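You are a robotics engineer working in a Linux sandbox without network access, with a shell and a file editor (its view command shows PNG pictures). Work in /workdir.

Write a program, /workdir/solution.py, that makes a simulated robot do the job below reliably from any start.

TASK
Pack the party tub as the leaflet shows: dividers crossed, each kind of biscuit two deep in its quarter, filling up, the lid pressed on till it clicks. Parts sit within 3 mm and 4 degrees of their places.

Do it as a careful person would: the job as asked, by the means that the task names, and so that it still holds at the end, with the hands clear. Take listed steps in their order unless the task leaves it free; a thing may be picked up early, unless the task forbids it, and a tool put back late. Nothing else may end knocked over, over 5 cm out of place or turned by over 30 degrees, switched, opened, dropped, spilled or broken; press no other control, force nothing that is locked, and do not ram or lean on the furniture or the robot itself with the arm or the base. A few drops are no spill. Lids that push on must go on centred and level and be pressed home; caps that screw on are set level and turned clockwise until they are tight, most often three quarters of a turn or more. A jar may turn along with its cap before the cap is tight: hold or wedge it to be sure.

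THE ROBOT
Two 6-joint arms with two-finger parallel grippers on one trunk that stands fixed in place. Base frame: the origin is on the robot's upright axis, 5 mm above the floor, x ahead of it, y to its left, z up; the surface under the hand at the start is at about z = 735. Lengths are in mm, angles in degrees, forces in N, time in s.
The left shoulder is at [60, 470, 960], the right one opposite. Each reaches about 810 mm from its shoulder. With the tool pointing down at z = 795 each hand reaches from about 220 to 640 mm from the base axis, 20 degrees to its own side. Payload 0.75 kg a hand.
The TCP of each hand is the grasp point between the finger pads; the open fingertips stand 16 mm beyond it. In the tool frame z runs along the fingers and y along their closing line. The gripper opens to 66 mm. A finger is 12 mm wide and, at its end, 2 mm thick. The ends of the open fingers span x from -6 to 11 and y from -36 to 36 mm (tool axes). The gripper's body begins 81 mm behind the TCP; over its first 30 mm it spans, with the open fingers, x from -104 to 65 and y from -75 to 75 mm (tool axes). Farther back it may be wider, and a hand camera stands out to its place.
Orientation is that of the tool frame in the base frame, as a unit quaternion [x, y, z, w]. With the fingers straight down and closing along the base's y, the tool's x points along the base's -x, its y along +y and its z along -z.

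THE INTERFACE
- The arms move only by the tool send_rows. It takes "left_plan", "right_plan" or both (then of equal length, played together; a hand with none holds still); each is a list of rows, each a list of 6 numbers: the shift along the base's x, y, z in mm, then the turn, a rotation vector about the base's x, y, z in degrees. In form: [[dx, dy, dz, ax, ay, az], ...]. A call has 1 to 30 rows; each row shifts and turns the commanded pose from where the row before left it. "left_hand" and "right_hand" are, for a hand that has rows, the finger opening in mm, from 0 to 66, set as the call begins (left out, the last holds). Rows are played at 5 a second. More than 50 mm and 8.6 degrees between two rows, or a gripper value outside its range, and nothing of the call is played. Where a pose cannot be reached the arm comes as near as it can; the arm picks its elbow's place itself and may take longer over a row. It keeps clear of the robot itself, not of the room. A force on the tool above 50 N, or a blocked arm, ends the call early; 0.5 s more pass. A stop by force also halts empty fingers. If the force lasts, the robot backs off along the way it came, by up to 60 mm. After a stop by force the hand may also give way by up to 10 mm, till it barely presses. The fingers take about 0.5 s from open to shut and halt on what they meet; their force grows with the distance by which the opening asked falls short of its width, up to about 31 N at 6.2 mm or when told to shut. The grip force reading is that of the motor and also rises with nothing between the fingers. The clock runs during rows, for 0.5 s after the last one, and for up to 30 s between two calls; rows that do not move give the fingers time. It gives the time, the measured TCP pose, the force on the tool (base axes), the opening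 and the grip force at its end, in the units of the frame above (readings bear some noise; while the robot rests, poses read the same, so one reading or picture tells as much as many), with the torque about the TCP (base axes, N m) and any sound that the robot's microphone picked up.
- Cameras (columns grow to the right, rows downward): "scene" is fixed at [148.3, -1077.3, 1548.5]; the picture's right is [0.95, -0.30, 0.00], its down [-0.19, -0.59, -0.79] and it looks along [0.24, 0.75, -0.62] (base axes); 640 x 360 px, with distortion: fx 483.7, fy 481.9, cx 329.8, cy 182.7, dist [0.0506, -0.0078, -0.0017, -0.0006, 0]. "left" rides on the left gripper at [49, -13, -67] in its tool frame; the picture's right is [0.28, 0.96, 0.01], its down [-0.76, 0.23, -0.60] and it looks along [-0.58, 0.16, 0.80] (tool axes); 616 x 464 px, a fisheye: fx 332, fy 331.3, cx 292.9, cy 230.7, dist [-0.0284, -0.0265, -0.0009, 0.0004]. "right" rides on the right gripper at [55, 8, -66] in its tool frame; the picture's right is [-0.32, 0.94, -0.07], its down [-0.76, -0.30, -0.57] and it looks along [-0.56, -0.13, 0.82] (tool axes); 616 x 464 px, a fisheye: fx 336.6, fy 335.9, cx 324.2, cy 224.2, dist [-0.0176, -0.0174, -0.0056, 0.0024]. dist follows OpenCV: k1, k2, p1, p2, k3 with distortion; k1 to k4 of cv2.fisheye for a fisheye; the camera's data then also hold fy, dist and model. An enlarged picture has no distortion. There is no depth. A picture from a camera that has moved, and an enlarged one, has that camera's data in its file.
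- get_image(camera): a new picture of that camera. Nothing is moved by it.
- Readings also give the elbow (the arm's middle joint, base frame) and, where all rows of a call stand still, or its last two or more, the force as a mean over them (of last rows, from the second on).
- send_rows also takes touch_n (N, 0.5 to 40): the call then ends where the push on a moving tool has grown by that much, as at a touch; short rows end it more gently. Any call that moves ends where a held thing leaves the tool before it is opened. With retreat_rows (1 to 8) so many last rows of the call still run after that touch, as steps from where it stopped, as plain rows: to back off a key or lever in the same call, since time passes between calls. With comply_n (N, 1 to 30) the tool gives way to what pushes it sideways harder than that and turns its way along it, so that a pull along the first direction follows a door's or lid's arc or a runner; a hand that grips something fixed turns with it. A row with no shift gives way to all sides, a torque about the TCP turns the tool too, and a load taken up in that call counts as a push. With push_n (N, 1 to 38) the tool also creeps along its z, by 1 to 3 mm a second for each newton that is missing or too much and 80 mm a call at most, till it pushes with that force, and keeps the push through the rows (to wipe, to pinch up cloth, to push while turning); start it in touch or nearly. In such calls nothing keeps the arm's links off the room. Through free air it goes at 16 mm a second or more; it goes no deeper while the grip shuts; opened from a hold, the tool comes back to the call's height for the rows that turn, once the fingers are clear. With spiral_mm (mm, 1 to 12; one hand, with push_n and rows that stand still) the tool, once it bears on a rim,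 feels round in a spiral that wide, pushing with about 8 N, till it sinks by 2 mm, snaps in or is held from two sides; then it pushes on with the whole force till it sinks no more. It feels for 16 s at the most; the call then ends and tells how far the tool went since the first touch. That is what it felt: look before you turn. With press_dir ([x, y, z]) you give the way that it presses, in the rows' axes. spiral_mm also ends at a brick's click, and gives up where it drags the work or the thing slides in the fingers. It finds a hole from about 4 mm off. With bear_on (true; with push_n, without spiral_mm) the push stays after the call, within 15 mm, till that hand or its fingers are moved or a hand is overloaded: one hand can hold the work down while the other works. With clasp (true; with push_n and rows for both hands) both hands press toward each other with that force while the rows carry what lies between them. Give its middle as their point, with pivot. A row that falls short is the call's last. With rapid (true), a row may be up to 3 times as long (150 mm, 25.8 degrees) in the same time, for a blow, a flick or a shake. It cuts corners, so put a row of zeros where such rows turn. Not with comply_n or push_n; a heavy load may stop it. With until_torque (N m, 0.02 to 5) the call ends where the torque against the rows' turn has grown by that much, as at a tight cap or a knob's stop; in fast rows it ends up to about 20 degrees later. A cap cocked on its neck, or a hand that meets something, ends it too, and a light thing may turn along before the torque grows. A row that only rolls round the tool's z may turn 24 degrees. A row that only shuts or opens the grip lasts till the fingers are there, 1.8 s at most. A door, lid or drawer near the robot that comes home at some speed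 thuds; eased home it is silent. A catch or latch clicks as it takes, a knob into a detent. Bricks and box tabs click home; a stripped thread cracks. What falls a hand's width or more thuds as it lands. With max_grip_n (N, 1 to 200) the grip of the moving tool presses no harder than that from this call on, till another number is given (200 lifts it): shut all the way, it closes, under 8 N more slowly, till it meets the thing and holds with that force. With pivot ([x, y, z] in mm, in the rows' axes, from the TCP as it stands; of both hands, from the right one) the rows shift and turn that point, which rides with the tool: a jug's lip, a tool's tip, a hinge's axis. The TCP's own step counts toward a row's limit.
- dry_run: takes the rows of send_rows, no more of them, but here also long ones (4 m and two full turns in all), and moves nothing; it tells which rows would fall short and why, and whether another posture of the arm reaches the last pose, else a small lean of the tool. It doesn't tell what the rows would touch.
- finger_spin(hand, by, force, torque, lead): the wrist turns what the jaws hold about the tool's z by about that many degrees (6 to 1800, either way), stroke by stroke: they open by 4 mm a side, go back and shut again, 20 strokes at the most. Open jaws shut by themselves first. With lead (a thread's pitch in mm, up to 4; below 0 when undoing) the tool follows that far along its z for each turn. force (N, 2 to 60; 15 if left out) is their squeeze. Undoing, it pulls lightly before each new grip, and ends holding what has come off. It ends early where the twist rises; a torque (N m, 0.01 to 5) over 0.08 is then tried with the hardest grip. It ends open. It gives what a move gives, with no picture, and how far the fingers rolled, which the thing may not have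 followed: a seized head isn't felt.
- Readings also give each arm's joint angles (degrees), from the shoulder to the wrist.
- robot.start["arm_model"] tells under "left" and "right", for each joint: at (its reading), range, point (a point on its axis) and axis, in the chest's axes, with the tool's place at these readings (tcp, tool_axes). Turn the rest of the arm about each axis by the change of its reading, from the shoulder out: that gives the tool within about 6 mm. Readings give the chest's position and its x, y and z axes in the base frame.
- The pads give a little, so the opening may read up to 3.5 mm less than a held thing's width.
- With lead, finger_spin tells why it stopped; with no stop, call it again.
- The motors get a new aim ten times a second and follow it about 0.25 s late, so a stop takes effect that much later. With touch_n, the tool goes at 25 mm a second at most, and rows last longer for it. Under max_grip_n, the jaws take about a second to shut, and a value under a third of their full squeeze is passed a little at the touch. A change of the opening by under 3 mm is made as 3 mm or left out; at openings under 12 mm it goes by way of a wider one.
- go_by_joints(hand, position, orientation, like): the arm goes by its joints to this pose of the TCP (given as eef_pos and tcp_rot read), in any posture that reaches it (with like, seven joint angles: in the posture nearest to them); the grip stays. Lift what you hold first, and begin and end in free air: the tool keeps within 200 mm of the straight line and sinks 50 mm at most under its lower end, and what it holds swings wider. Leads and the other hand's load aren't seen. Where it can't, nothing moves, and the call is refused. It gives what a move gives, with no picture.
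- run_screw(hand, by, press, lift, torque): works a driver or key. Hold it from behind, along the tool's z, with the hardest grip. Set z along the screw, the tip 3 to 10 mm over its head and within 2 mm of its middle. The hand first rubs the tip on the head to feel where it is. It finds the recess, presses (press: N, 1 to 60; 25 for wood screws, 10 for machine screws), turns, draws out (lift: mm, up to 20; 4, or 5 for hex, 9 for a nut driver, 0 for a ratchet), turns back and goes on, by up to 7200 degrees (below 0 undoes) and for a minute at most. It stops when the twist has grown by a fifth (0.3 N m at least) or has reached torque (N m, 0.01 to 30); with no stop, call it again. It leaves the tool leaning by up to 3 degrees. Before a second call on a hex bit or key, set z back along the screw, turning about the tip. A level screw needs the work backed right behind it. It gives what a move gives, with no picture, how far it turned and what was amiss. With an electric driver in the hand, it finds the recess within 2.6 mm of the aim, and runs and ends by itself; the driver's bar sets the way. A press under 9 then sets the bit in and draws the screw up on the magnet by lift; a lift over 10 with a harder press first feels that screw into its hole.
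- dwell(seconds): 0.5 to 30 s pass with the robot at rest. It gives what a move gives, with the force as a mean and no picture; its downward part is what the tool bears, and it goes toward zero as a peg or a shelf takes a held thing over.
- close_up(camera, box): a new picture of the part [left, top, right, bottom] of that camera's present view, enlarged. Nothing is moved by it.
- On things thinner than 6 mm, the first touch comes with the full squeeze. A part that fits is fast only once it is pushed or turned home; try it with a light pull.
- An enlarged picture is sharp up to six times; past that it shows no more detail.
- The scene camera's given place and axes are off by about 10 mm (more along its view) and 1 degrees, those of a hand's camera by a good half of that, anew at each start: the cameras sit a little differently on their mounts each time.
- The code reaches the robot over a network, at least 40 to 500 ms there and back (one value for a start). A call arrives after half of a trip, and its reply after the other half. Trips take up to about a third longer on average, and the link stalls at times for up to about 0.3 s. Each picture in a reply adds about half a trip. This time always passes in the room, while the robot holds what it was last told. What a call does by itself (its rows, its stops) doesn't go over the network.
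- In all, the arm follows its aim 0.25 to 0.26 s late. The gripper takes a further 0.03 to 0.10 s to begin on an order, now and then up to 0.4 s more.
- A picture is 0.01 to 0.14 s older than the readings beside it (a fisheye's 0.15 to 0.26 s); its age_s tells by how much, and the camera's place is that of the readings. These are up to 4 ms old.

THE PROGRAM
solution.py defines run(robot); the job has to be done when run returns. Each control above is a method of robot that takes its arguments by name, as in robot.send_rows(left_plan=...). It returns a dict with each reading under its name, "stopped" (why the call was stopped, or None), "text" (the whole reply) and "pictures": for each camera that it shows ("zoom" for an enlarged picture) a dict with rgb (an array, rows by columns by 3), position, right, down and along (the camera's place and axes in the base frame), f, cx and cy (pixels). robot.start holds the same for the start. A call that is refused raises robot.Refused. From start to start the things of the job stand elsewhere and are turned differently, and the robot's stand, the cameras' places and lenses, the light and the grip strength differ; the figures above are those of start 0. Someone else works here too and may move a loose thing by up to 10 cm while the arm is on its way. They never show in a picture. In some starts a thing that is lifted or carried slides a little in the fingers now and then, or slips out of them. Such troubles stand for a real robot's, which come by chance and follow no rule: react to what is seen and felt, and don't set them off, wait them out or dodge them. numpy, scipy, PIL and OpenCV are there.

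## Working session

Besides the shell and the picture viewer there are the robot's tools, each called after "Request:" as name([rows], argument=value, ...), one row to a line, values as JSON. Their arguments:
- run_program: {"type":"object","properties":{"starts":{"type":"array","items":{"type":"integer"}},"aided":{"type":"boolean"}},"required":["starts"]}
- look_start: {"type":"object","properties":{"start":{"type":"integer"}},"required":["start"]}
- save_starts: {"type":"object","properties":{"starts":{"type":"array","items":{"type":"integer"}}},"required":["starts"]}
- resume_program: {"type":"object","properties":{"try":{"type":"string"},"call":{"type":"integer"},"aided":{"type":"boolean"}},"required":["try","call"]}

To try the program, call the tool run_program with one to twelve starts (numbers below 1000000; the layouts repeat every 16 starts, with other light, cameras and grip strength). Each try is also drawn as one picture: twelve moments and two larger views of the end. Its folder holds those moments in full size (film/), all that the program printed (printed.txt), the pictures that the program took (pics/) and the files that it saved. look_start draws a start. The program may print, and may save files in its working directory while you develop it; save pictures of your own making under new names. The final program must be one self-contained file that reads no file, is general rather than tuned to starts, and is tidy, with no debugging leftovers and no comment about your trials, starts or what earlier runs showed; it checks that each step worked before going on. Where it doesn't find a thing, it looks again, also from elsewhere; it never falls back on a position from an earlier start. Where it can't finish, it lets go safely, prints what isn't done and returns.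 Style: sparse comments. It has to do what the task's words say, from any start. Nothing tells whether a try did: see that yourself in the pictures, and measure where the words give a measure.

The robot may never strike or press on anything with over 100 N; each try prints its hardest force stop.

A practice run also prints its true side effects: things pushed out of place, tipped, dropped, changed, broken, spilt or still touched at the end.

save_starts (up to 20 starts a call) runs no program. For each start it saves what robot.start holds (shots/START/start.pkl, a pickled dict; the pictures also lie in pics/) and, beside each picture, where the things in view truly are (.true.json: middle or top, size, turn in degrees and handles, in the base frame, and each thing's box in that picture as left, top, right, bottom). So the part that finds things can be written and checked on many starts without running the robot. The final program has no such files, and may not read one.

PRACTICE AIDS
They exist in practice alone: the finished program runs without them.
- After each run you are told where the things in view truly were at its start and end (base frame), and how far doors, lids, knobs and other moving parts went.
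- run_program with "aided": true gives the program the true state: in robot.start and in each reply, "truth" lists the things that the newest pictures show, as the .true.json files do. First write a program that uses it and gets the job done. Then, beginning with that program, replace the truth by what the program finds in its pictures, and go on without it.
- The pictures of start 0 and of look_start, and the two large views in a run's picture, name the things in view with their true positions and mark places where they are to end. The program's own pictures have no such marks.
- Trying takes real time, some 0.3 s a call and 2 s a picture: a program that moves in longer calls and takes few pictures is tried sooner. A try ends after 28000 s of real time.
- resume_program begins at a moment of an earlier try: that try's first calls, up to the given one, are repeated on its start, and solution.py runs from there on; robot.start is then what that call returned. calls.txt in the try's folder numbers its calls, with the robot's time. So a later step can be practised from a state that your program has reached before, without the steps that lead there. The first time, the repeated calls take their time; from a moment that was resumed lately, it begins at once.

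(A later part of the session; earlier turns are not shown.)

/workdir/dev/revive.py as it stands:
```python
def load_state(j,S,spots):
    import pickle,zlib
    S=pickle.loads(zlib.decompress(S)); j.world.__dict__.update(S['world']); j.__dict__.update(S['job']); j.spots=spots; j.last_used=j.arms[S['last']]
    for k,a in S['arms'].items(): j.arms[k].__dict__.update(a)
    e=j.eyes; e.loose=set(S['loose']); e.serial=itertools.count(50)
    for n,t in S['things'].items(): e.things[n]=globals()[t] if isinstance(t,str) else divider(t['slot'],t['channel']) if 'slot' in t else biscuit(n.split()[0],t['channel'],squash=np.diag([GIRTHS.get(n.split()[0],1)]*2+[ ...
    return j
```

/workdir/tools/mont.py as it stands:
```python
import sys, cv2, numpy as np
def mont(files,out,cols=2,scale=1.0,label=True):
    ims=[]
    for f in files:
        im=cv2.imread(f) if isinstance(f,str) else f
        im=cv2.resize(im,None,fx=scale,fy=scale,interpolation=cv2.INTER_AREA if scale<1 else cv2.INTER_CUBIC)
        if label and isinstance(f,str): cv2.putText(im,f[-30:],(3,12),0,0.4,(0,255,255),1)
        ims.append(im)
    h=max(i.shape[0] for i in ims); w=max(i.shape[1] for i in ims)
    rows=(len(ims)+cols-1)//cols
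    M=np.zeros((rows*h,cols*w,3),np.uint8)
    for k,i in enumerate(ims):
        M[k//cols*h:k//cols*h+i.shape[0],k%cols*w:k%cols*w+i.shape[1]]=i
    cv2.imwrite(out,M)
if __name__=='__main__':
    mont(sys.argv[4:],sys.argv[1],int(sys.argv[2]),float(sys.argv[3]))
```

```bash
cd /workdir && cat src/g_eyes.py
```

```text
# ---------------------------------------------------------------- finding and following things

class Thing:
    """How a part looks, the convex bodies that hide what is behind it, what it stands on,
    and its play there and in a grip."""

    def __init__(self, shape, pattern, bodies, level, play=(0.5, 0.4), slide=(2.5, 0.5, 2.5, 1, 4, 2)):
        self.shape, self.pattern, self.bodies, self.level = shape, pattern, bodies, level
        self.play, self.slide = spread(25, *play, 10), np.array(slide)


def biscuit(kind=None, channel="colour", play=(4, 3), squash=0.0):
    girth = GIRTHS.get(kind, 1.0)
    shape = partial(biscuit_shape, stretch=np.diag([girth, girth, 1]) - squash, channel=channel)
    return Thing(shape, BISCUIT_PATTERN, [np.r_[ring(22, 0, 16), ring(22, BISCUIT_HEIGHT, 16)]], TRAY_FLOOR, play)


def divider(slot, channel):
    bodies = [box((x, x + 38), (-1.5, 1.5), (0, DIVIDER_HEIGHT)) for x in range(-76, 76, 38)]
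    return Thing(partial(divider_shape, slot=slot, channel=channel), DIVIDER_PATTERN, bodies, BOARD_TOP,
                 slide=(0.7, 0, 2.5, 0, 5, 0))


def kind_of(name):
    return name.split()[0]


GIRTHS = dict(zip(KINDS, (0.99, 1.003, 1.014, 0.993)))
SLOTS = {"lower divider": 1, "upper divider": -1}
TUB = Thing(tub_shape, TUB_PATTERN, [], 0.0, (0.1, 0.1))
LID_BODIES = [KNOB] + [box((x, x + 54), (LID_PANE_HALF, LID_HALF), (3, 10)) @ R.T for R in SIDES for x in (-81, -27, 27)]
LID = Thing(lid_shape, LID_PATTERN, LID_BODIES, BOARD_TOP)
FALLEN_LID = Thing(lid_shape, LID_PATTERN, LID_BODIES, 22.0, (18, 12))


class Eyes:
    """Takes pictures and feeds what they show to the filter."""

    def __init__(self, robot, world, arms):
        self.robot, self.world, self.arms = robot, world, arms
        self.things = {}
        self.loose = set()
        self.serial = itertools.count(1)
        self.lenses = {camera: View(picture, camera) for camera, picture in robot.start["pictures"].items()}

    def calibrate(self, side, view):
        """Finds where a hand's camera truly sits from the outline of the fingers."""
        def shape(eye):
            return finger_shape(eye, self.arms[side].opening)

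        T = self.world.pose(side, view.camera)
        pieces = apply(T, shape(inverse(T)[:3, 3])[0][1])
        inward = 3 * edge_normals(view.project(pieces))
        shifts = np.array(list(itertools.product(range(-20, 21), range(-20, 21), range(-21, 22, 3))), float)
        pixels = view.project(pieces[:, 0] + shifts[:, None])
        light = np.minimum(view.channels["light"], 1.2)
        score = np.nansum(sample(light, pixels - inward) - sample(light, pixels + inward), 1)
        fit = self.world.fit(view, side, shape, shifted(T, shifts[score.argmax()]), 2.5)
        if fit.share > 0.7:
            self.world.accept(view, side, fit)
        return fit.share > 0.7

    def take(self, camera, points=None):
        """A new picture, enlarged round these points of the base frame where that helps."""
        lens, picture = self.lenses[camera], None
        if points is not None:
            pixels = lens.project(apply(inverse(self.world.pose(lens.camera)), points))
            low, high = np.clip(pixels.min(0), 0, lens.size), np.clip(pixels.max(0), 0, lens.size)
            if 20 < (high - low).min() and (high - low).max() < 430:
                box = [int(v) for v in np.r_[low, high]]
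                picture = self.robot.close_up(camera=camera, box=box)["pictures"]["zoom"]
        if picture is None:
            picture = self.robot.get_image(camera=camera)["pictures"][camera]
        return View(picture, camera)

    def look(self, camera, points=None):
        """A new picture with the robot masked."""
        return self.mask(self.take(camera, points))

    def mask(self, view):
        for side, arm in self.arms.items():
            T = self.world.pose(side, view.camera)
            for finger in (-1, 1):
                taper = np.concatenate([finger_corners(arm.opening, finger, length) for length in (15, 30, 45, 60)])
                for part in (taper, knuckle_corners(arm.opening, finger)):
                    view.hidden += view.patch(apply(T, part), 3)
        black = ((view.channels["light"] < 0.5) & (view.channels["colour"] < 0.45)).astype(np.float32)
        view.hidden += cv2.dilate(cv2.erode(black, np.ones((7, 7), np.uint8)), np.ones((11, 11), np.uint8))
        return view

    def candidates(self, view, thing, centre, radius, count):
        world = self.world
        base = world.pose("table")[2, 3] + thing.level * world.scale
        return thing.pattern.search(view, world.pose(view.camera), base, world.scale, centre, radius, count)

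    def stand(self, name, thing, T):
        """Enters a thing as standing upright at about this place."""
        local = inverse(self.world.pose("table")) @ T
        anchor = frame(rot_z(yaw_of(local)), [*local[:2, 3], thing.level * self.world.scale])
        self.things[name] = thing
        self.world.link(name, "table", anchor, thing.play)

    def placed(self, view, fit):
        """The pose of a fit in the base frame."""
        return self.world.pose(view.camera) @ frame(fit.pose[:3, :3], fit.pose[:3, 3] * self.world.scale)

    def trial(self, view, thing, T, reach=7.0):
        """Fits a thing near this pose without any change to what is known."""
        self.stand("trial", thing, T)
        return self.world.fit(view, "trial", thing.shape, reach=reach)

    def adopt(self, view, name, thing, T, share=0.6, count=22, reach=7.0):
        """Enters a thing afresh if the picture shows it near this pose."""
        fit = self.trial(view, thing, T, reach)
        good = fit.share >= share and fit.count >= count and fit.surprise < 5
        if good:
            self.stand(name, thing, T)
            self.world.accept(view, name, fit)
        return good

    def refit(self, view, name, start=None, reach=None):
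        """Fits a known thing, beginning where it is thought to be or at this pose in the base frame."""
        if start is not None:
            start = inverse(self.world.pose(view.camera)) @ start
            start[:3, 3] /= self.world.scale
        return self.world.fit(view, name, self.things[name].shape, start, reach)

    def best_fit(self, view, name, starts, reach=2.5):
        return max((self.refit(view, name, T, reach) for T in starts), key=lambda fit: fit.support - fit.surprise)

    def believe(self, view, name, fit, share, count):
        good = fit.share >= share and fit.count >= count and fit.surprise < 5
        if good:
            self.world.accept(view, name, fit)
        return good

    def track(self, view, name, share=0.6, count=16, start=None):
        """Refines a thing that is about where it is thought to be."""
        return self.believe(view, name, self.refit(view, name, start, None if start is None else 6.0), share, count)

    def track_held(self, view, arm):
        """Refines what a hand holds, which may have slid or swung between the fingers."""
        world, name, grip = self.world, arm.held, arm.side + " grip"
        world.fade(grip, 1.0, 0.05 * self.things[name].slide)
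        firm, cov = self.refit(view, name), world.cov.copy()
        world.fade(grip, 1.0, self.things[name].slide)
        starts = [world.pose(grip) @ frame(rot_y(swing)) @ world.pose(name, grip) for swing in (0, -5, 5, -11, 11)]
        slid = self.best_fit(view, name, starts)
        starts = [shifted(self.placed(view, slid), shift * world.pose(grip)[:3, 0]) for shift in range(-4, 5, 2)]
        slid = self.best_fit(view, name, starts, 1.3)
        seen = slid.support - slid.surprise > firm.support + 2.5 and self.believe(view, name, slid, 0.6, 14)
        if not seen:
            world.cov = cov
            seen = self.believe(view, name, firm, 0.5, 10) or self.track_swung(view, name, grip)
        view.hidden += self.patch(view, name)
        return seen

    def track_swung(self, view, name, grip):
        """Looks for a held thing that has been knocked far round between the fingers."""
        world = self.world
        (side, anchor), mean, cov = world.links[grip], world.mean.copy(), world.cov.copy()

        def swung(angle):
            world.link(grip, side, anchor @ frame(rot_y(angle)), self.things[name].slide)
            return self.refit(view, name, reach=6.0)

        if self.believe(view, name, swung(max(range(-60, 61, 6), key=lambda angle: swung(angle).support)), 0.7, 20):
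            return True
        world.links[grip], world.mean, world.cov = (side, anchor), mean, cov
        return False

    def patch(self, view, name):
        """A mask of what a thing covers in a picture."""
        T = self.world.pose(name, view.camera)
        return sum(view.patch(apply(T, body * self.world.scale), 2) for body in self.things[name].bodies)

    def track_tub(self, view, contents, rim=True):
        """Refines the tub's pose from its own outline and those of its contents, as one body."""
        world = self.world
        parts = [(self.things[name].shape, world.expect(name, "tub")[0]) for name in ["tub"] * rim + contents]

        def shape(eye):
            return [(channel, apply(T, pieces), np.hypot(roughness, 0.2)) for part, T in parts
                    for channel, pieces, roughness in part(apply(inverse(T), eye))]

        fit = max((world.fit(view, "tub", shape, reach=reach) for reach in (2.0, 4.5, 9.0)), key=lambda fit: fit.support)
        return self.believe(view, "tub", fit, 0.5, 14)

    def find(self, view, name):
        """Tracks the tub or the lid, and searches round its place if it is not there."""
        if self.track(view, name, share=0.68):
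            return True
        thing, last = self.things[name], self.world.pose(name)
        for _, T in self.candidates(view, thing, last[:3, 3], 130, 3):
            T = frame(rot_z(yaw_of(last) + wrap(yaw_of(T) - yaw_of(last), 90)), T[:3, 3])
            if self.track(view, name, 0.65, 22, T) or any(
                    self.adopt(view, name, thing, T, 0.7, 30, reach) for reach in (7.0, 18.0)):
                return True
        return False

    def within(self, name, point, margin=0.0):
        """Whether a point lies over or under the tub or the lid."""
        return bool(name in self.things and abs(apply(inverse(self.world.pose(name)), point)[:2]).max()
                    < TUB_HALF * self.world.scale + margin)

    def in_tub(self, point, margin=0.0):
        return self.within("tub", point, margin)

    def new_name(self, kind):
        return f"{kind} biscuit {next(self.serial)}"

    def of_kind(self, kind):
        return sorted(name for name in self.loose if kind_of(name) == kind)

    def notice_biscuits(self, view, play=(4, 3)):
        """Brings the list of biscuits outside the tub up to date. Returns those that the picture shows."""
        camera, seen = self.world.pose(view.camera), []
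        for score, T in self.candidates(view, biscuit(), camera[:3, 3], 420, 24):
            if score < 0.6 or self.in_tub(T[:3, 3]):
                continue
            fit = self.trial(view, biscuit(play=play), T)
            kind, T = biscuit_kind(view, fit.pose), frame(p=self.placed(view, fit)[:3, 3])
            if kind is None or fit.share < 0.7 or fit.count < 24:
                continue
            distances = {name: norm(self.world.pose(name)[:2, 3] - T[:2, 3]) for name in self.of_kind(kind)}
            name = min(distances, key=distances.get, default=None)
            if name is None or distances[name] > 36:
                name = self.new_name(kind)
            if name not in seen and (name in self.loose and self.track(view, name, start=T)
                                     or self.adopt(view, name, biscuit(kind, play=play), T)):
                self.loose.add(name)
                seen.append(name)
        for name in self.loose - set(seen):
            colour = visible(view, view.channels["colour"], self.world.pose(name, view.camera), ring(14, 8, 12))
            if (colour < 0.3).mean() > 0.9 and not self.in_tub(self.world.pose(name)[:3, 3]):
                self.loose.remove(name)
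        return seen

    def blobs(self, view, kind, known, centre, radius):
        """The likeliest places for a biscuit of this kind other than the known ones."""
        steps = np.arange(-radius, radius, 3.0)
        grid = np.dstack(np.meshgrid(centre[0] + steps, centre[1] + steps, self.world.pose("table")[2, 3] + 15))
        image = kind_mask(view.rgb, kind)
        for name in known:
            image = np.minimum(image, 1 - self.patch(view, name))
        solid = np.nan_to_num(visible(view, image, inverse(self.world.pose(view.camera)), grid))
        score = ndimage.gaussian_filter(solid, 4) - 1.5 * ndimage.gaussian_filter(solid, 12)
        peaks = (score == ndimage.maximum_filter(score, 15)) & (score > 0.1)
        return grid[peaks][np.argsort(-score[peaks])][:2]

    def fit_strays(self, shots, kind, centre):
        """The poses in the tub's frame of the biscuits of a kind that lie anyhow near a point.
        Each shot is a picture and the tub's pose as seen from its camera."""
        k = self.world.scale
        inside, centre = self.in_tub(centre), apply(inverse(self.world.pose("tub")), centre) / k
        disc = np.mgrid[-70:70:2.0, -70:70:2.0].reshape(2, -1).T
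        places = np.mgrid[-51:52:3, -51:52:3, 6:55:3].reshape(3, -1).T + centre * [1, 1, 0]
        rays, backing = [], 0
        for view, T in shots:
            eye, dough = inverse(T)[:3, 3] / k, kind_mask(view.rgb, kind)
            # another kind may cover this one
            votes = dough - (1 - dough) * (1 - 0.7 * np.max([kind_mask(view.rgb, other) for other in KINDS], 0))
            points = centre + disc[norm(disc) < 70] @ upright_on(unit(centre - eye))[:, :2].T
            rays.append(np.c_[points, unit(points - eye), np.nan_to_num(visible(view, votes, T, points * k))])
            backing += np.nan_to_num(visible(view, ndimage.grey_closing(dough, 41), T, places * k), nan=0.5)
        points, directions, votes = np.split(np.concatenate(rays), (3, 6), 1)
        depths = -points[:, :2] / directions[:, :2]
        met = points[:, None] + depths[..., None] * directions[:, None]
        depths[(abs(met[..., :2]).max(2) > DIVIDER_HALF) | (met[..., 2] > TUB_FLOOR + DIVIDER_HEIGHT)] = np.inf
        lines = Sightlines(points, directions, votes[:, 0], TUB_FLOOR if inside else -2)
        guesses = lines.explain(places[backing > backing.max() - 1.2], (depths.min(1), np.zeros(len(points), bool)),
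                                0.3 if inside else 0.55)
        return [frame(upright_on(guess[3:]), k * (guess[:3] - BISCUIT_HEIGHT / 2 * guess[3:])) for guess in guesses]

    def biscuit_gap(self, name, points):
        """How far the nearest of these points is outside a biscuit."""
        k = self.world.scale
        local = apply(inverse(self.world.pose(name)), points) - k * BISCUIT_MIDDLE
        return np.maximum(norm(local[:, :2]) - k * BISCUIT_RADIUS, abs(local[:, 2]) - k * BISCUIT_HEIGHT / 2).min()

    def divider_lines(self, view, centre, radius):
        """Poses of what may be upright dividers, unsure along their length."""
        world, lines = self.world, []
        base = world.pose("table")[2, 3] + BOARD_TOP * world.scale
        for pattern, least, most in ((DIVIDER_PATTERN, 0.55, 2), (RIDGE_PATTERN, 0.65, 4)):
            for score, T in pattern.search(view, world.pose(view.camera), base, world.scale, centre, radius, 14):
                if (score > least and len(lines) < most
                        and not any(self.within(name, T[:3, 3], 2) for name in ("tub", "lid"))
                        and all(abs(apply(inverse(other), T[:3, 3])[1]) > 12 for other in lines)):
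                    lines.append(T)
        return lines

    def identify_divider(self, view, centre, name):
        """Enters the divider if the picture shows its slot. Tells whether it does."""
        options = []
        for T in self.divider_lines(view, centre, 110):
            fit = self.trial(view, divider(0, "pale"), T, 5.0)
            scores = slot_scores(view, fit.pose)
            score, shift = scores[SLOTS[name]]
            if fit.share > 0.45 and score > max(1.2, scores[-SLOTS[name]][0]):
                options.append((score, self.placed(view, fit) @ frame(p=(shift * self.world.scale, 0, 0))))
        return any(self.adopt(view, name, divider(SLOTS[name], "pale"), T, 0.55, 20, 2.5)
                   for _, T in sorted(options, key=lambda option: -option[0]))

    def clutter(self, view, points):
        """How much edge or colour the picture shows at points of the base frame, from 0 to 1; NaN if unseen."""
        light = np.log(view.channels["light"])
        edges = cv2.morphologyEx(cv2.blur(light, (3, 3)), cv2.MORPH_GRADIENT, np.ones((3, 3), np.uint8))
        image = np.clip(np.maximum(edges / 0.2 - 0.25, view.channels["colour"] / 0.3 - 1), 0, 1)
        return visible(view, image, inverse(self.world.pose(view.camera)), points)

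    def crowding(self, view, middle, headings):
        """For each heading of the hand: how much is in the fingers' way beside a biscuit.
        A straight edge counts most, as a finger outside the tray's rim would take the tray along."""
        radius = BISCUIT_RADIUS * self.world.scale
        turns, distances = np.arange(0, 360, 10)[:, None], radius + np.arange(-3, 14)
        lines = around([[across, along, 0] for across in distances for along in range(-21, 22, 3)], len(turns))
        clutter = np.nan_to_num(self.clutter(view, middle + lines), nan=0.2).reshape(len(turns), len(distances), -1)
        rims = np.minimum(2 * np.percentile(clutter, 15, 2), 1)
        pads = around([[x, radius + y, 0] for x in (-8, -4, 0, 4, 8) for y in (4, 6, 8, 10, 13)], 2)
        for heading in headings:
            angles = np.radians(turns - heading)
            reach = (radius + 7.5) * abs(np.sin(angles)) + 5 * abs(np.cos(angles))
            yield (rims * np.clip((reach + 4 - distances) / 8, 0, 1.5)).max() + np.nan_to_num(
                self.clutter(view, middle + pads @ rot_z(heading).T), nan=0.3).mean()

    def read_leaflet(self, side):
        """The kinds in the order of the quarters, if this camera sees them drawn behind the tub."""
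        tub = self.world.pose("tub")
        camera = inverse(self.world.pose(side + " camera"))
        up, across = np.mgrid[420:30:-1, 450:-450:-1]
        plane = apply(tub, np.dstack([300 + 0.57 * up, across, 0.82 * up]))

        def read(view, points):
            return drawn_order(np.nan_to_num(visible(view, view.rgb, camera, points), nan=0.5))

        score, _, (row, column) = read(self.look(side), plane)
        if score < 0.04:
            return None
        panel = plane[max(row - 55, 0):row + 55, max(column - 55, 0):column + 55]
        score, order, _ = read(self.take(side, panel[::10, ::10].reshape(-1, 3)), panel)
        return order if score > 0.15 else None
```

```bash
cd /workdir && grep -n "def " src/e_search.py && sed -n '/^def kind_mask/,/^def slot_scores/p' src/e_search.py | head -80; grep -n "HUES\|KINDS" src/*.py | head; cat dev/lib.py | head -120
```

```text
6:def around(points, turns):
13:    def __init__(self, channel, probes, step, yaws, scales=(1.0,)):
16:    def search(self, view, camera, base, scale, centre, radius, count):
68:def hue_of(rgb):
73:def kind_mask(rgb, kind):
82:def visible(view, image, T, points):
90:def biscuit_kind(view, T):
114:    def __init__(self, points, directions, votes, floor):
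118:    def cast(self, guesses, every=1, swell=0.0):
133:    def gain(self, guesses, scene, every=1, swell=0.0):
139:    def added(self, guess, scene):
143:    def search(self, guesses, scene, other=None, steps=(6, 5, 4, 3, 2.2, 1.5, 1, 0.6, 0.4)):
159:    def explain(self, places, scene, least):
161:        def fresh(*kept):
165:        def worth(guess, other, swell=0.0):
180:def slot_scores(view, T):
185:    def profile(channel, y, z):
190:    def vote(values, most):
193:    def gap(channel, y, z, most):
206:def drawn_order(sheet):
def kind_mask(rgb, kind):
    """From 0 to 1, how much each pixel has the colour of this kind of biscuit."""
    hue, strength = hue_of(rgb)
    brown = ramp(hue, -68, -56) * ramp(hue, 2, -10) * ramp(rgb[..., 1], 0.5, 0.4)
    low, high = {"pandan": (-142, -91), "butter": (-91, -42), "chocolate": (-70, 5), "strawberry": (-20, 52)}[kind]
    return (ramp(strength, 0.1, 0.26) * ramp(hue, low - 6, low + 6) * ramp(hue, high + 6, high - 6)
            * (brown if kind == "chocolate" else 1 - brown))


def visible(view, image, T, points):
    """Values of an image at points of a frame given in the camera's; NaN where they are covered."""
    pixels = view.project(apply(T, points))
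    values = sample(image, pixels)
    values[~(sample(view.hidden, pixels) < 0.5)] = np.nan
    return values


def biscuit_kind(view, T):
    """The kind of the biscuit at this pose, if it has the colour of one and a filling on top."""
    colours = []
    for points in (ring(15, 11, 24), ring(5, 9, 12)):
        values = visible(view, view.rgb, T, points)
        if np.isnan(values).mean() > 0.6:
            return None
        colours.append(np.nanmedian(values, 0))
    body, filling = colours
    hue, strength = hue_of(body)
    red, green, _ = np.log(filling / body)
    if strength < 0.18:
        return None
    if green < -0.15 and -140 < hue < -48:
        return "pandan" if hue < -91 else "butter"
    if red > 0.55 and -70 < hue < 5:
        return "chocolate"
    return "strawberry" if green > 0.2 and -15 < hue < 45 else None


class Sightlines:
    """Rays from several pictures, and for each how much it speaks for a biscuit's dough (1) or against it (-1).
    A guess at a biscuit is its middle and the normal out of its filling."""

    def __init__(self, points, directions, votes, floor):
        self.points, self.directions, self.votes, self.floor = np.float32(points), np.float32(directions), votes, floor
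        self.random = np.random.default_rng(0)

    def cast(self, guesses, every=1, swell=0.0):
        """For each guess and ray: how far along the ray the biscuit is met, and whether dough shows there."""
        points, directions = self.points[::every], self.directions[::every]
        middle, normal = np.split(np.float32(guesses), 2, 1)
        height = normal @ points.T - (normal * middle).sum(1, keepdims=True)
        climb = normal @ directions.T + 1e-6
        a = 1.0001 - climb ** 2
        b = (points * directions).sum(1) - middle @ directions.T - height * climb
        c = norm(points) ** 2 - 2 * middle @ points.T + norm(middle)[:, None] ** 2 - height ** 2
        through, half = -height / climb, (5.3 + swell) / abs(climb)
        depth, top = np.clip(-b / a, through - half, through + half), through + 4.5 / climb
        hit = c + depth * (2 * b + a * depth) < (BISCUIT_RADIUS + swell) ** 2
        filling = (climb < 0) & (c + top * (2 * b + a * top) < FILLING_RADIUS ** 2)
        return np.where(hit, depth, np.inf), hit & ~filling

    def gain(self, guesses, scene, every=1, swell=0.0):
        """How many more votes are explained when a biscuit is added to a scene of (depths, dough)."""
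        depth, dough = self.cast(guesses, every, swell)
        change = (depth < scene[0][::every]) * (dough - np.float32(scene[1][::every]))
        return change @ self.votes[::every] * every

    def added(self, guess, scene):
        (depth,), (dough,) = self.cast([guess])
        return np.minimum(depth, scene[0]), np.where(depth < scene[0], dough, scene[1])

    def search(self, guesses, scene, other=None, steps=(6, 5, 4, 3, 2.2, 1.5, 1, 0.6, 0.4)):
        """Breeds the best guess from these, beside another biscuit."""
        scene = scene if other is None else self.added(other, scene)
        for step in steps:
            lowest = guesses[:, 2] - BISCUIT_RADIUS * norm(guesses[:, 3:5]) - BISCUIT_HEIGHT / 2 * abs(guesses[:, 5])
            score = self.gain(guesses, scene, 7 if step > 2 else 1) - 15 * np.maximum(self.floor - 1.5 - lowest, 0)
            if other is not None:
                apart = guesses[:, :3] - other[:3]
                axial = np.maximum(abs(apart @ other[3:]), abs((apart * guesses[:, 3:]).sum(1)))
                score -= 15 * np.maximum(np.minimum(BISCUIT_HEIGHT - 1 - axial, 38 - norm(apart)), 0)
src/e_search.py:62:KINDS = ("pandan", "butter", "chocolate", "strawberry")
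src/e_search.py:221:        for order in itertools.permutations(KINDS):
src/g_eyes.py:28:GIRTHS = dict(zip(KINDS, (0.99, 1.003, 1.014, 0.993)))
src/g_eyes.py:262:            votes = dough - (1 - dough) * (1 - 0.7 * np.max([kind_mask(view.rgb, other) for other in KINDS], 0))
src/h_job.py:229:        if kind_of(name) in KINDS:
src/h_job.py:244:        if kind_of(name) in KINDS:
src/h_job.py:613:        return [kind for kind in KINDS if len(self.known(kind)) < 2]
import sys,os,glob,json,pickle
sys.path.insert(0,'/workdir/tools'); sys.path.insert(0,'/workdir/dev')
from mont import mont
for _f in sorted(glob.glob('/workdir/src/*.py')): exec(compile(open(_f).read(),_f,'exec'))
np.set_printoptions(precision=2,suppress=True,linewidth=200,floatmode='fixed',sign=' ')
def picfiles(run): return sorted(glob.glob(f'{run}/pics/*.png'),key=lambda f:(int(f.split('/')[-1].split('_')[0]),f))
def loadf(f): p=json.load(open(f[:-3]+'json')); p['rgb']=cv2.imread(f)[...,::-1]; return p
def load(run,n): return loadf(picfiles(run)[3+n])
def pics(run):
    L=[e for e in pickle.load(open(run+'/log.pkl','rb')) if e[0]=='pic']
    return [dict(i=i,cam=e[2],tag=e[3],r=e[5]) for i,e in enumerate(L)]
RUNS=sorted(glob.glob('/workdir/runs/009_*'))
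def show(v): return np.ascontiguousarray(np.clip(v.rgb[...,::-1]*200,0,255).astype(np.uint8))
def dots(im,uv,col,r=1):
    for u in np.reshape(uv,(-1,2)):
        if abs(u).max()<3000: cv2.circle(im,tuple(int(round(a*8)) for a in u),int(r*8),col,-1,cv2.LINE_AA,3)
    return im
def drawfit(im,v,f):
    uv=v.project(apply(f.pose,f.points)); dots(im,uv[f.matched],(0,255,0)); dots(im,uv[f.seen&~f.matched],(0,0,255)); dots(im,uv[~f.seen],(255,0,0)); return im
def logpic(L,n,cam=None):
    P=L[n][2]['pictures']; p=dict(P[cam] if cam else list(P.values())[0])
    if p['rgb'].ndim<3: p['rgb']=cv2.imdecode(p['rgb'],1)
    return p
def getlog(run): return pickle.load(open(f'/workdir/runs/{run}/log.pkl','rb'))
class FakeArm:
    def __init__(s,side,o,h=None): s.side,s.opening,s.held=side,o,h
def revive(d):
    import copy
    w=World.__new__(World); w.__dict__.update(copy.deepcopy(d['world']))
    e=Eyes.__new__(Eyes); e.world=w; e.arms={k:FakeArm(k,o,d['held'] if k==d['side'] else None) for k,o in d['opening'].items()}; e.things={'tub':TUB}; e.loose={}; e.as_laid_out=False; e.serial=itertools.count(100)
    p=dict(list(d['pic'].values())[0]); p['rgb']=cv2.imdecode(p['rgb'],1)
    return w,e,e.mask(View(p,d['side']))
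def looks(pat='*'):
    for f in sorted(glob.glob(f'/workdir/data/looks_{pat}.pkl')):
        yield from pickle.load(open(f,'rb'))
exec(open('/workdir/dev/revive.py').read())
_C={}
def rundata(run):
    if run not in _C: _C.clear(); _C[run]=getlog(run),pickle.load(open(f'/workdir/runs/{run}/snaps.pkl','rb'))
    return _C[run]
class Out(BaseException): pass
class Replay:
    class Refused(Exception): pass
    def __init__(s,L,n):
        s.L,s.n=L,n; first=[e[2] for e in L if e[0]=='get_image' or e[0]=='start']
        P={}
        for r in first[::-1]: P.update(r.get('pictures') or {})
        s.start=dict([e[2] for e in L[:n+1] if 'left_opening' in e[2]][-1],pictures={c:s.dec(p) for c,p in P.items()})
    def dec(s,p): return dict(p,rgb=p['rgb'] if p['rgb'].ndim==3 else cv2.imdecode(p['rgb'],1))
    def __getattr__(s,name):
        def f(**k):
            s.n+=1
            if s.n>=len(s.L) or s.L[s.n][0]!=name: raise Out(f'diverged at {s.n}')
            r=dict(s.L[s.n][2]); r['pictures']={c:s.dec(p) for c,p in (r.get('pictures') or {}).items()}; s.truth=r.get('truth'); return r
        return f
def job_at(run,n):
    """the job as it was after call n, running today's source, on a robot that replays the log"""
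    L,S=rundata(run); return load_state(Job(Replay(L,n)),S[n],S['spots'])
```

```bash
cd /workdir && ls runs | tail -30; cat tools/tr.sh; tools/tr.sh 035_start71 95 135 | cut -c1-200 | head -60
```

```text
024_start48
024_start49
024_start51
024_start52
024_start61
025_start37
026_start37
027_start37
028_start37
029_start37
030_start37
031_start37
032_start37
033_start37
034_start34
034_start37
034_start52
034_start56
035_start56
035_start62
035_start63
035_start64
035_start65
035_start66
035_start67
035_start68
035_start69
035_start70
035_start71
035_start72
#!/bin/bash
# tr.sh run from to [pattern]
awk -F'[][]' -v a=$2 -v b=$3 '$2>=a && $2<=b' /workdir/runs/$1/trace.txt | grep -v "trial n" | grep -E "${4:-.}" | sed -E 's/ +/ /g; s/change in (right|left) frame//; s/ biscuit//g; s/surprise/s/; s/share //' | awk '/ accept /{sub(/^\[[0-9]+\] accept [^:]*:/,""); printf " =>%s", $0; next} {printf "\n%s", $0} END{print ""}' | cut -c1-${W:-190}

[95] go right calls 1 err [ 0.6 -1.4 0.7 -0.1 -0.1 0.1] F [3.45, 5.37, 4.46]
[96] fit right butter 4 n42/42 1.00 s 1.1 =>  [ 0.5 0.2 -1.0 0.5 -0.1 1.1] k 0.932
[98] go right calls 2 err [ 0.4 0.2 -0.5 -0.1 0.1 0.1] F [15.2, 21.9, -5.59]
[100] go right calls 2 err [-0.2 1.2 -0.3 -0.2 -0.2 -0.0] F [8.54, 10.79, -5.99]
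[101] grip 0.0 4 -> 41.1 3.5
[101] close_on butter 4 tips in thing [-0.8 0.5 5.9] pitch 21 depth -2.6 F 3.5
[101] == note_hold right butter 4
[102] grip 45.1 -> 45.1 0.0
[102] == note_loss butter 4
[102] !! pack thes: the fingers missed the butter 4
[102] == recover
[103] == pack_biscuits
[103] == fetch_biscuit 0
[106] fit left butter 1 n41/42 0.98 s 2.9 =>  [-1.1 4.3 -1.0 -0.2 -0.0 0.8] k 0.933
[106] fit left chocolate 8 n41/42 0.98 s 9.6 =>  [-0.5 -0.9 -2.8 -0.0 0.1 -0.1] k 0.933
[106] fit left pandan 2 n32/35 0.91 s 5.3 =>  [ 0.2 0.3 -1.6 -0.6 0.5 0.1] k 0.933
[106] fit left strawberry 3 n27/27 1.00 s 12.0 =>  [ 0.4 0.6 -2.3 0.2 -1.0 0.2] k 0.933
[106] notice_biscuits -> ['butter 1', 'chocolate 8', 'pandan 2', 'strawberry 3']
[106] == take_biscuit left butter 1
[108] go left calls 2 err [-0.7 0.4 -1.9 0.4 0.1 -0.2] F [9.91, -7.1, -5.33]
[109] fit left butter 1 n41/42 0.98 s 1.0 =>  [ 1.0 0.7 -0.1 0.0 0.0 0.6] k 0.933
[110] go left calls 1 err [-0.1 0.5 0.6 0.2 0.2 0.1] F [-0.23, -1.73, 5.14]
[112] go left calls 2 err [-0.7 -0.4 0.5 0.2 0.1 0.1] F [-9.85, 7.95, 3.61]
[113] grip 0.0 4 -> 36.9 3.3
[113] close_on butter 1 tips in thing [-0.5 0.4 6.6] pitch 3 depth 1.6 F 3.3
[113] == note_hold left butter 1
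[114] == deliver_biscuit left
[114] == set_down left
[115] go left calls 1 err [ 1.2 0.4 3.6 -0.4 -0.2 0.2] F [2.54, -3.67, 4.6]
[116] fit left butter 1 n34/34 1.00 s 0.3 =>  [ 0.4 0.2 -0.0 -0.3 -0.1 -0.0] k 0.933
[116] held butter 1 True slide [ 0.0 0.0 -0.0 -0.0 0.0 -0.0]
[117] go left calls 1 err [ 0.8 -0.3 1.5 -0.1 -0.2 -0.1] F [-7.22, 14.67, 3.89]
[119] grip 47.1 -> 47.0 0.0
[121] == fetch_biscuit 0 =>  [-1.0 -0.0 2.7 0.2 -0.3 0.4] k 0.933
[124] fit right butter 1 n37/42 0.88 s 1.5 =>  [-4.5 -2.8 -1.9 0.8 0.1 -0.0] k 0.933
[124] fit right pandan 5 n35/42 0.83 s 5.6 =>  [ 0.8 -0.1 1.0 0.8 -0.7 -0.1] k 0.933
[124] fit right chocolate 7 n42/42 1.00 s 8.9 =>  [-0.2 0.3 2.6 -2.5 -1.6 -1.4] k 0.933
[124] fit right strawberry 3 n30/35 0.86 s 2.3 =>  [-2.8 -2.7 0.2 0.5 -0.7 2.7] k 0.932
[124] fit right strawberry 6 n32/42 0.76 s 11.7 =>  [ 0.2 0.3 -1.6 -0.3 0.5 -0.2] k 0.932
[124] notice_biscuits -> ['butter 10', 'butter 1', 'pandan 5', 'chocolate 7', 'strawberry 3', 'strawberry 6']
[124] == take_biscuit right butter 1
[126] go right calls 2 err [0.4 0.5 0.4 0.0 0.0 0.1] F [6.57, 8.72, -4.79]
[127] fit right butter 1 n31/42 0.74 s 2.0 =>  [ 0.7 -0.4 -2.9 0.3 0.0 0.0] k 0.932
[130] go right calls 3 err [-0.4 -0.1 -1.3 -0.0 -0.0 -0.1] F [8.34, 13.48, -1.27]
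[132] go right calls 2 err [ 0.2 0.6 1.0 0.1 -0.1 0.3] F [11.69, 18.22, -5.69]
[133] grip 0.0 4 -> 37.1 5.6
[133] close_on butter 1 tips in thing [-0.3 0.6 7.7] pitch 0 depth 1.4 F 5.6
[133] == note_hold right butter 1
[134] == deliver_biscuit right
[134] == hover right
```

```bash
cd /workdir && cat tools/views.py; grep -n "notice_biscuits" runs/035_start71/trace.txt | head -20 | cut -c1-250; python3 tools/views.py 035_start71 3 1.0 93 96 124
```

```text
# views.py run cols scale calls...   (no calls: list)
import sys,pickle,cv2; sys.path.insert(0,'/workdir/tools')
from mont import mont
V=pickle.load(open(f'/workdir/runs/{sys.argv[1]}/views.pkl','rb'))
if len(sys.argv)<3: print(' '.join(f'{n}{c[0]}' for n,c,_ in V))
else: mont([cv2.imdecode(b,1) for a in sys.argv[4:] for n,c,b in V if n==int(a)],'/workdir/view/a.png',int(sys.argv[2]),float(sys.argv[3]))
32:[3]    notice_biscuits -> ['butter biscuit 1', 'pandan biscuit 2', 'strawberry biscuit 3']
66:[5]    notice_biscuits -> ['butter biscuit 4', 'pandan biscuit 5', 'strawberry biscuit 6', 'strawberry biscuit 3']
92:[7]    notice_biscuits -> ['pandan biscuit 5', 'strawberry biscuit 6', 'chocolate biscuit 7']
105:[9]    notice_biscuits -> []
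125:[11]    notice_biscuits -> ['butter biscuit 4', 'butter biscuit 1']
152:[13]    notice_biscuits -> ['butter biscuit 4', 'pandan biscuit 5', 'butter biscuit 1', 'strawberry biscuit 6', 'pandan biscuit 2', 'chocolate biscuit 8']
180:[15]    notice_biscuits -> ['butter biscuit 1', 'butter biscuit 4', 'pandan biscuit 2', 'pandan biscuit 5', 'strawberry biscuit 6', 'chocolate biscuit 8', 'strawberry biscuit 3', 'chocolate biscuit 7']
214:[21]    notice_biscuits -> ['butter biscuit 1', 'butter biscuit 4', 'pandan biscuit 2', 'chocolate biscuit 7', 'pandan biscuit 5', 'strawberry biscuit 3', 'chocolate biscuit 8', 'strawberry biscuit 6']
242:[24]    notice_biscuits -> ['butter biscuit 1', 'strawberry biscuit 6', 'pandan biscuit 5', 'pandan biscuit 2', 'strawberry biscuit 3', 'chocolate biscuit 7', 'chocolate biscuit 8']
280:[26]    notice_biscuits -> ['butter biscuit 4', 'butter biscuit 1', 'pandan biscuit 5', 'strawberry biscuit 6', 'chocolate biscuit 8', 'pandan biscuit 2', 'strawberry biscuit 3']
413:[94]    notice_biscuits -> ['butter biscuit 4', 'chocolate biscuit 8', 'pandan biscuit 5', 'pandan biscuit 2', 'butter biscuit 9']
453:[106]    notice_biscuits -> ['butter biscuit 1', 'chocolate biscuit 8', 'pandan biscuit 2', 'strawberry biscuit 3']
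508:[124]    notice_biscuits -> ['butter biscuit 10', 'butter biscuit 1', 'pandan biscuit 5', 'chocolate biscuit 7', 'strawberry biscuit 3', 'strawberry biscuit 6']
575:[146]    notice_biscuits -> ['strawberry biscuit 6', 'chocolate biscuit 7', 'strawberry biscuit 3', 'butter biscuit 10', 'pandan biscuit 5']
650:[173]    notice_biscuits -> ['butter biscuit 10', 'pandan biscuit 5', 'strawberry biscuit 3', 'chocolate biscuit 7', 'pandan biscuit 2', 'chocolate biscuit 8']
716:[193]    notice_biscuits -> ['butter biscuit 10', 'pandan biscuit 5', 'strawberry biscuit 3']
779:[215]    notice_biscuits -> ['butter biscuit 10', 'chocolate biscuit 8']
812:[225]    notice_biscuits -> ['chocolate biscuit 8']
858:[242]    notice_biscuits -> ['chocolate biscuit 8', 'pandan biscuit 2', 'strawberry biscuit 3']
897:[258]    notice_biscuits -> ['chocolate biscuit 8', 'pandan biscuit 2', 'strawberry biscuit 3']
```

```bash
cd /workdir && python3 tools/views.py 035_start71 2 1.0 15 94 124 215
```

```text
(no output)
```

View /workdir/view/a.png

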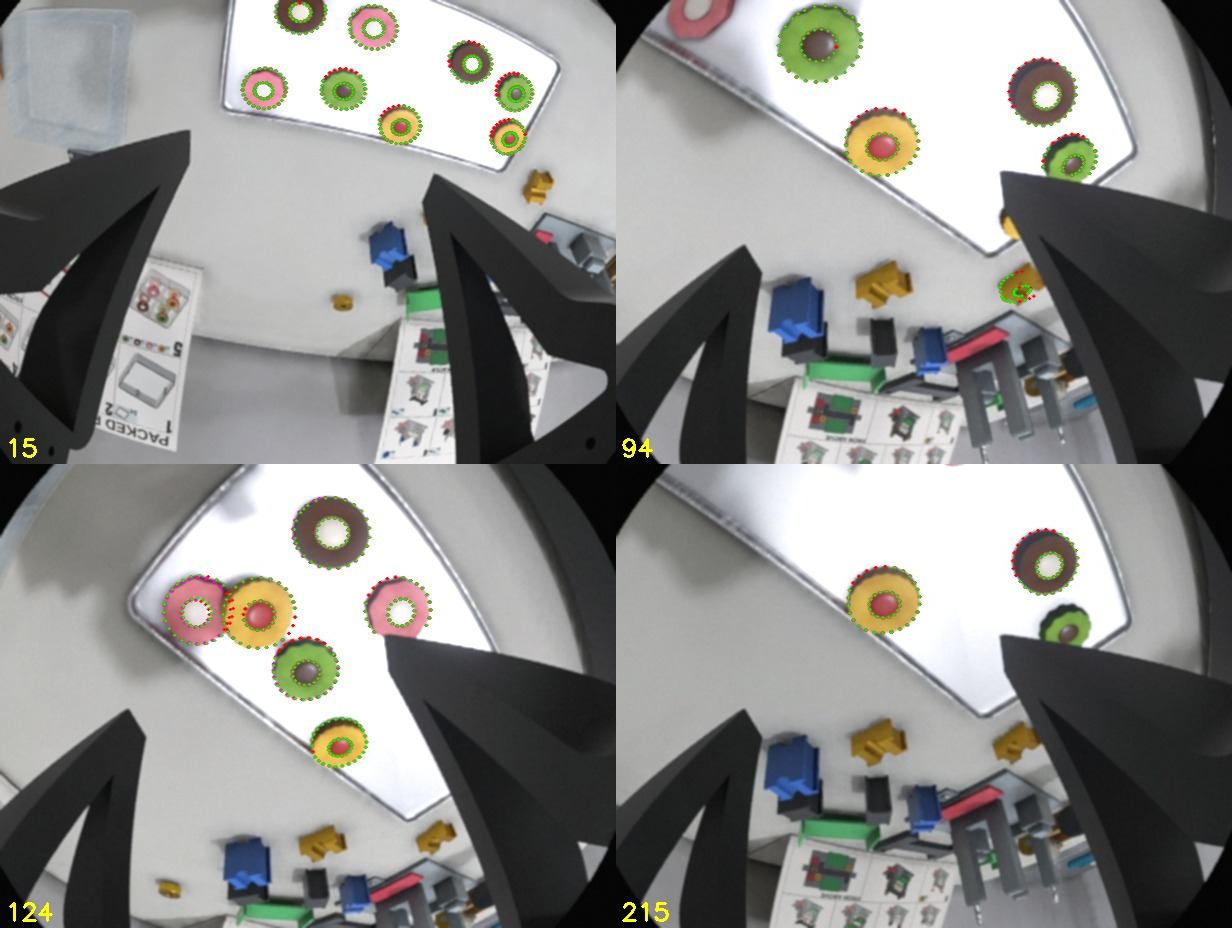

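```bash
cd /workdir && tools/tr.sh 035_start71 213 330 "==|!!|grip|close_on|STRAY|notice" | cut -c1-200 | head -70; python3 tools/views.py 035_start71 | cut -c1-900
```

```text
[213] == fetch_biscuit 0
[215] notice_biscuits -> ['butter 10', 'chocolate 8']
[215] == take_biscuit right butter 10
[220] grip 0.0 4 -> 41.1 2.6
[220] close_on butter 10 tips in thing [0.6 0.7 6.3] pitch 21 depth -2.7 F 2.6
[220] == note_hold right butter 10
[221] grip 45.1 -> 45.1 0.1
[221] == note_loss butter 10
[221] !! pack thes: the fingers missed the butter 10
[221] == recover
[222] == pack_biscuits
[222] == fetch_biscuit 0
[225] notice_biscuits -> ['chocolate 8']
[225] == note_loss butter 9
[225] !! pack thes: the butter 9 has moved
[225] == recover
[225] == pack_biscuits
[225] == find_stray butter
[227] == inspect butter
[233] STRAY butt at [-44.8 533.1 14.3] [-45.8 539.4 16.8] t100 [-42.1 529.3 17.0] t107 | true [-38.2 36.5 9.0] t0 [-44.6 339.2 9.0] t0
[233] == fetch_biscuit 0
[233] == take_biscuit left butter 11
[238] grip 0.0 4 -> 34.9 2.4
[238] close_on butter 11 tips in thing [-0.9 -4.0 2.9] pitch 34 depth 3.5 F 2.4
[238] == note_hold left butter 11
[239] !! pack thes: the left arm was stopped: stopped in row 5 (left hand): the held thing left the tool; the commanded pose is now the measured one
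[239] == recover
[239] == note_loss butter 11
[240] == pack_biscuits
[240] == find_stray butter
[242] notice_biscuits -> ['chocolate 8', 'pandan 2', 'strawberry 3']
[242] == inspect butter
[248] STRAY butt at [-46.8 530.1 14.5] [-47.2 536.8 16.6] t102 [-42.8 527.3 16.8] t107 | true [-38.2 36.5 9.0] t0 [-44.6 339.2 9.0] t0
[248] == fetch_biscuit 0
[248] == take_biscuit left butter 12
[254] grip 0.0 4 -> 40.1 3.5
[254] close_on butter 12 tips in thing [-1.0 -4.6 3.9] pitch 31 depth -1.6 F 3.5
[254] == note_hold left butter 12
[255] grip 44.1 -> 44.1 0.1
[255] == note_loss butter 12
[255] !! pack thes: the fingers missed the butter 12
[255] == recover
[256] == pack_biscuits
[256] == find_stray butter
[258] notice_biscuits -> ['chocolate 8', 'pandan 2', 'strawberry 3']
[258] == inspect butter
[264] STRAY butt at [-48.2 531.7 14.5] [-49.3 537.6 17.0] t101 [-45.3 528.0 17.1] t106 | true [-38.2 36.5 9.0] t0 [-44.6 339.2 9.0] t0
[264] == fetch_biscuit 0
[264] == take_biscuit left butter 13
[269] grip 0.0 4 -> 40.0 6.2
[269] close_on butter 13 tips in thing [ 0.3 -4.0 4.0] pitch 34 depth -1.5 F 6.2
[269] == note_hold left butter 13
[270] grip 44.0 -> 44.0 0.1
[270] == note_loss butter 13
[270] !! pack thes: the fingers missed the butter 13
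[270] == recover
[271] == pack_biscuits
[271] == find_stray butter
[273] == inspect butter
[279] STRAY butt at [-48.0 533.0 14.5] [-50.6 537.6 16.8] t102 [-46.5 527.8 16.8] t104 | true [-38.2 36.5 9.0] t0 [-44.6 339.2 9.0] t0
[279] == fetch_biscuit 0
[279] == take_biscuit left butter 14
[284] grip 0.0 4 -> 40.3 3.6
[284] close_on butter 14 tips in thing [ 1.0 -4.0 3.7] pitch 34 depth -1.8 F 3.6
[284] == note_hold left butter 14
[285] grip 44.3 -> 44.3 0.1
[285] == note_loss butter 14
[285] !! pack thes: the fingers missed the butter 14
[285] == recover
0s 0r 0l 3r 5r 7r 9r 11l 13l 15l 18r 21l 24r 26r 28r 29r 31r 33r 35r 39r 42r 44r 49r 54r 64r 66r 68r 70r 73r 75r 79r 83r 92r 94r 96r 106l 109l 116l 124r 127r 137r 139r 144r 146r 149r 162r 165r 171r 173r 175r 182r 186r 191r 193r 195r 203r 206r 213r 215r 217r 225l 227l 229l 231l 233l 235l 242l 244l 246l 248l 250l 258l 260l 262l 264l 266l 273l 275l 277l 279l 281l 288l 290l 292l 294l 298l 306l 314r 316r 318r 327l 330r 333r 339r 346r 348r 354r 358r 363r 365r 367r 385r 388r 393r 395r 397r 404r 412r 414r 420r 422r 428r 430l 432l 439l 445l 453r 455r 457r 463r 465r 472r 474r 477r 484r 486r 492r
```

```bash
cd /workdir && tools/tr.sh 035_start71 286 420 "==|!!|grip|close_on|STRAY|notice" | grep -v "note_\|recover\|pack_bis" | cut -c1-170 | head -50; python3 tools/views.py 035_start71 2 1.0 96 217 225 227
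```

```text
[286] == find_stray butter
[288] == inspect butter
[294] STRAY butt at [-49.5 532.9 14.5] [-48.7 533.3 14.6] t133 | true [-38.2 36.5 9.0] t0 [-44.6 339.2 9.0] t0
[294] == fetch_biscuit 0
[294] == take_biscuit left butter 15
[301] grip 0.0 4 -> 39.7 3.5
[301] close_on butter 15 tips in thing [-4.2 1.2 7.2] pitch 36 depth -1.2 F 3.5
[302] == deliver_biscuit left
[302] == set_down left
[309] grip 49.7 -> 49.7 0.1
[311] == find_stray butter
[314] notice_biscuits -> ['pandan 2', 'strawberry 3', 'chocolate 8', 'butter 16']
[314] == fetch_biscuit 0
[316] notice_biscuits -> ['butter 16', 'chocolate 8']
[316] == take_biscuit right butter 16
[322] grip 0.0 4 -> 40.6 5.6
[322] close_on butter 16 tips in thing [0.9 1.2 6.9] pitch 21 depth -2.1 F 5.6
[323] grip 44.6 -> 44.5 0.1
[323] !! pack thes: the fingers missed the butter 16
[324] == find_stray butter
[327] notice_biscuits -> ['butter 17', 'chocolate 8', 'strawberry 3']
[327] == fetch_biscuit 0
[330] notice_biscuits -> ['butter 17', 'chocolate 8']
[330] == take_biscuit right butter 17
[336] grip 0.0 4 -> 37.1 5.8
[336] close_on butter 17 tips in thing [0.3 0.4 7.0] pitch 18 depth 1.3 F 5.8
[337] == deliver_biscuit right
[337] == set_down right
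[342] grip 47.1 -> 47.1 0.1
[344] == fetch_biscuit 0
[346] notice_biscuits -> ['butter 17']
[346] == take_biscuit right butter 17
[351] grip 0.0 4 -> 38.0 2.3
[351] close_on butter 17 tips in thing [-0.1 0.5 5.7] pitch 0 depth 0.4 F 2.3
[352] == deliver_biscuit right
[352] == hover right
[360] grip 43.7 -> 43.9 0.1
[361] == check_quarter 0
[361] == look_into_tub right
[363] == fetch_biscuit 1
[365] notice_biscuits -> ['pandan 2', 'strawberry 3', 'chocolate 8']
[365] == take_biscuit right strawberry 3
[374] grip 39.6 200 -> 39.9 0.1
[375] grip 37.9 -> 37.2 1.3
[381] close_on strawberry 3 tips in thing [0.4 0.5 6.2] pitch 0 depth 1.2 F 0.7
[382] == deliver_biscuit right
[382] == hover right
[390] grip 43.7 -> 44.2 0.1
[391] == check_quarter 1
```

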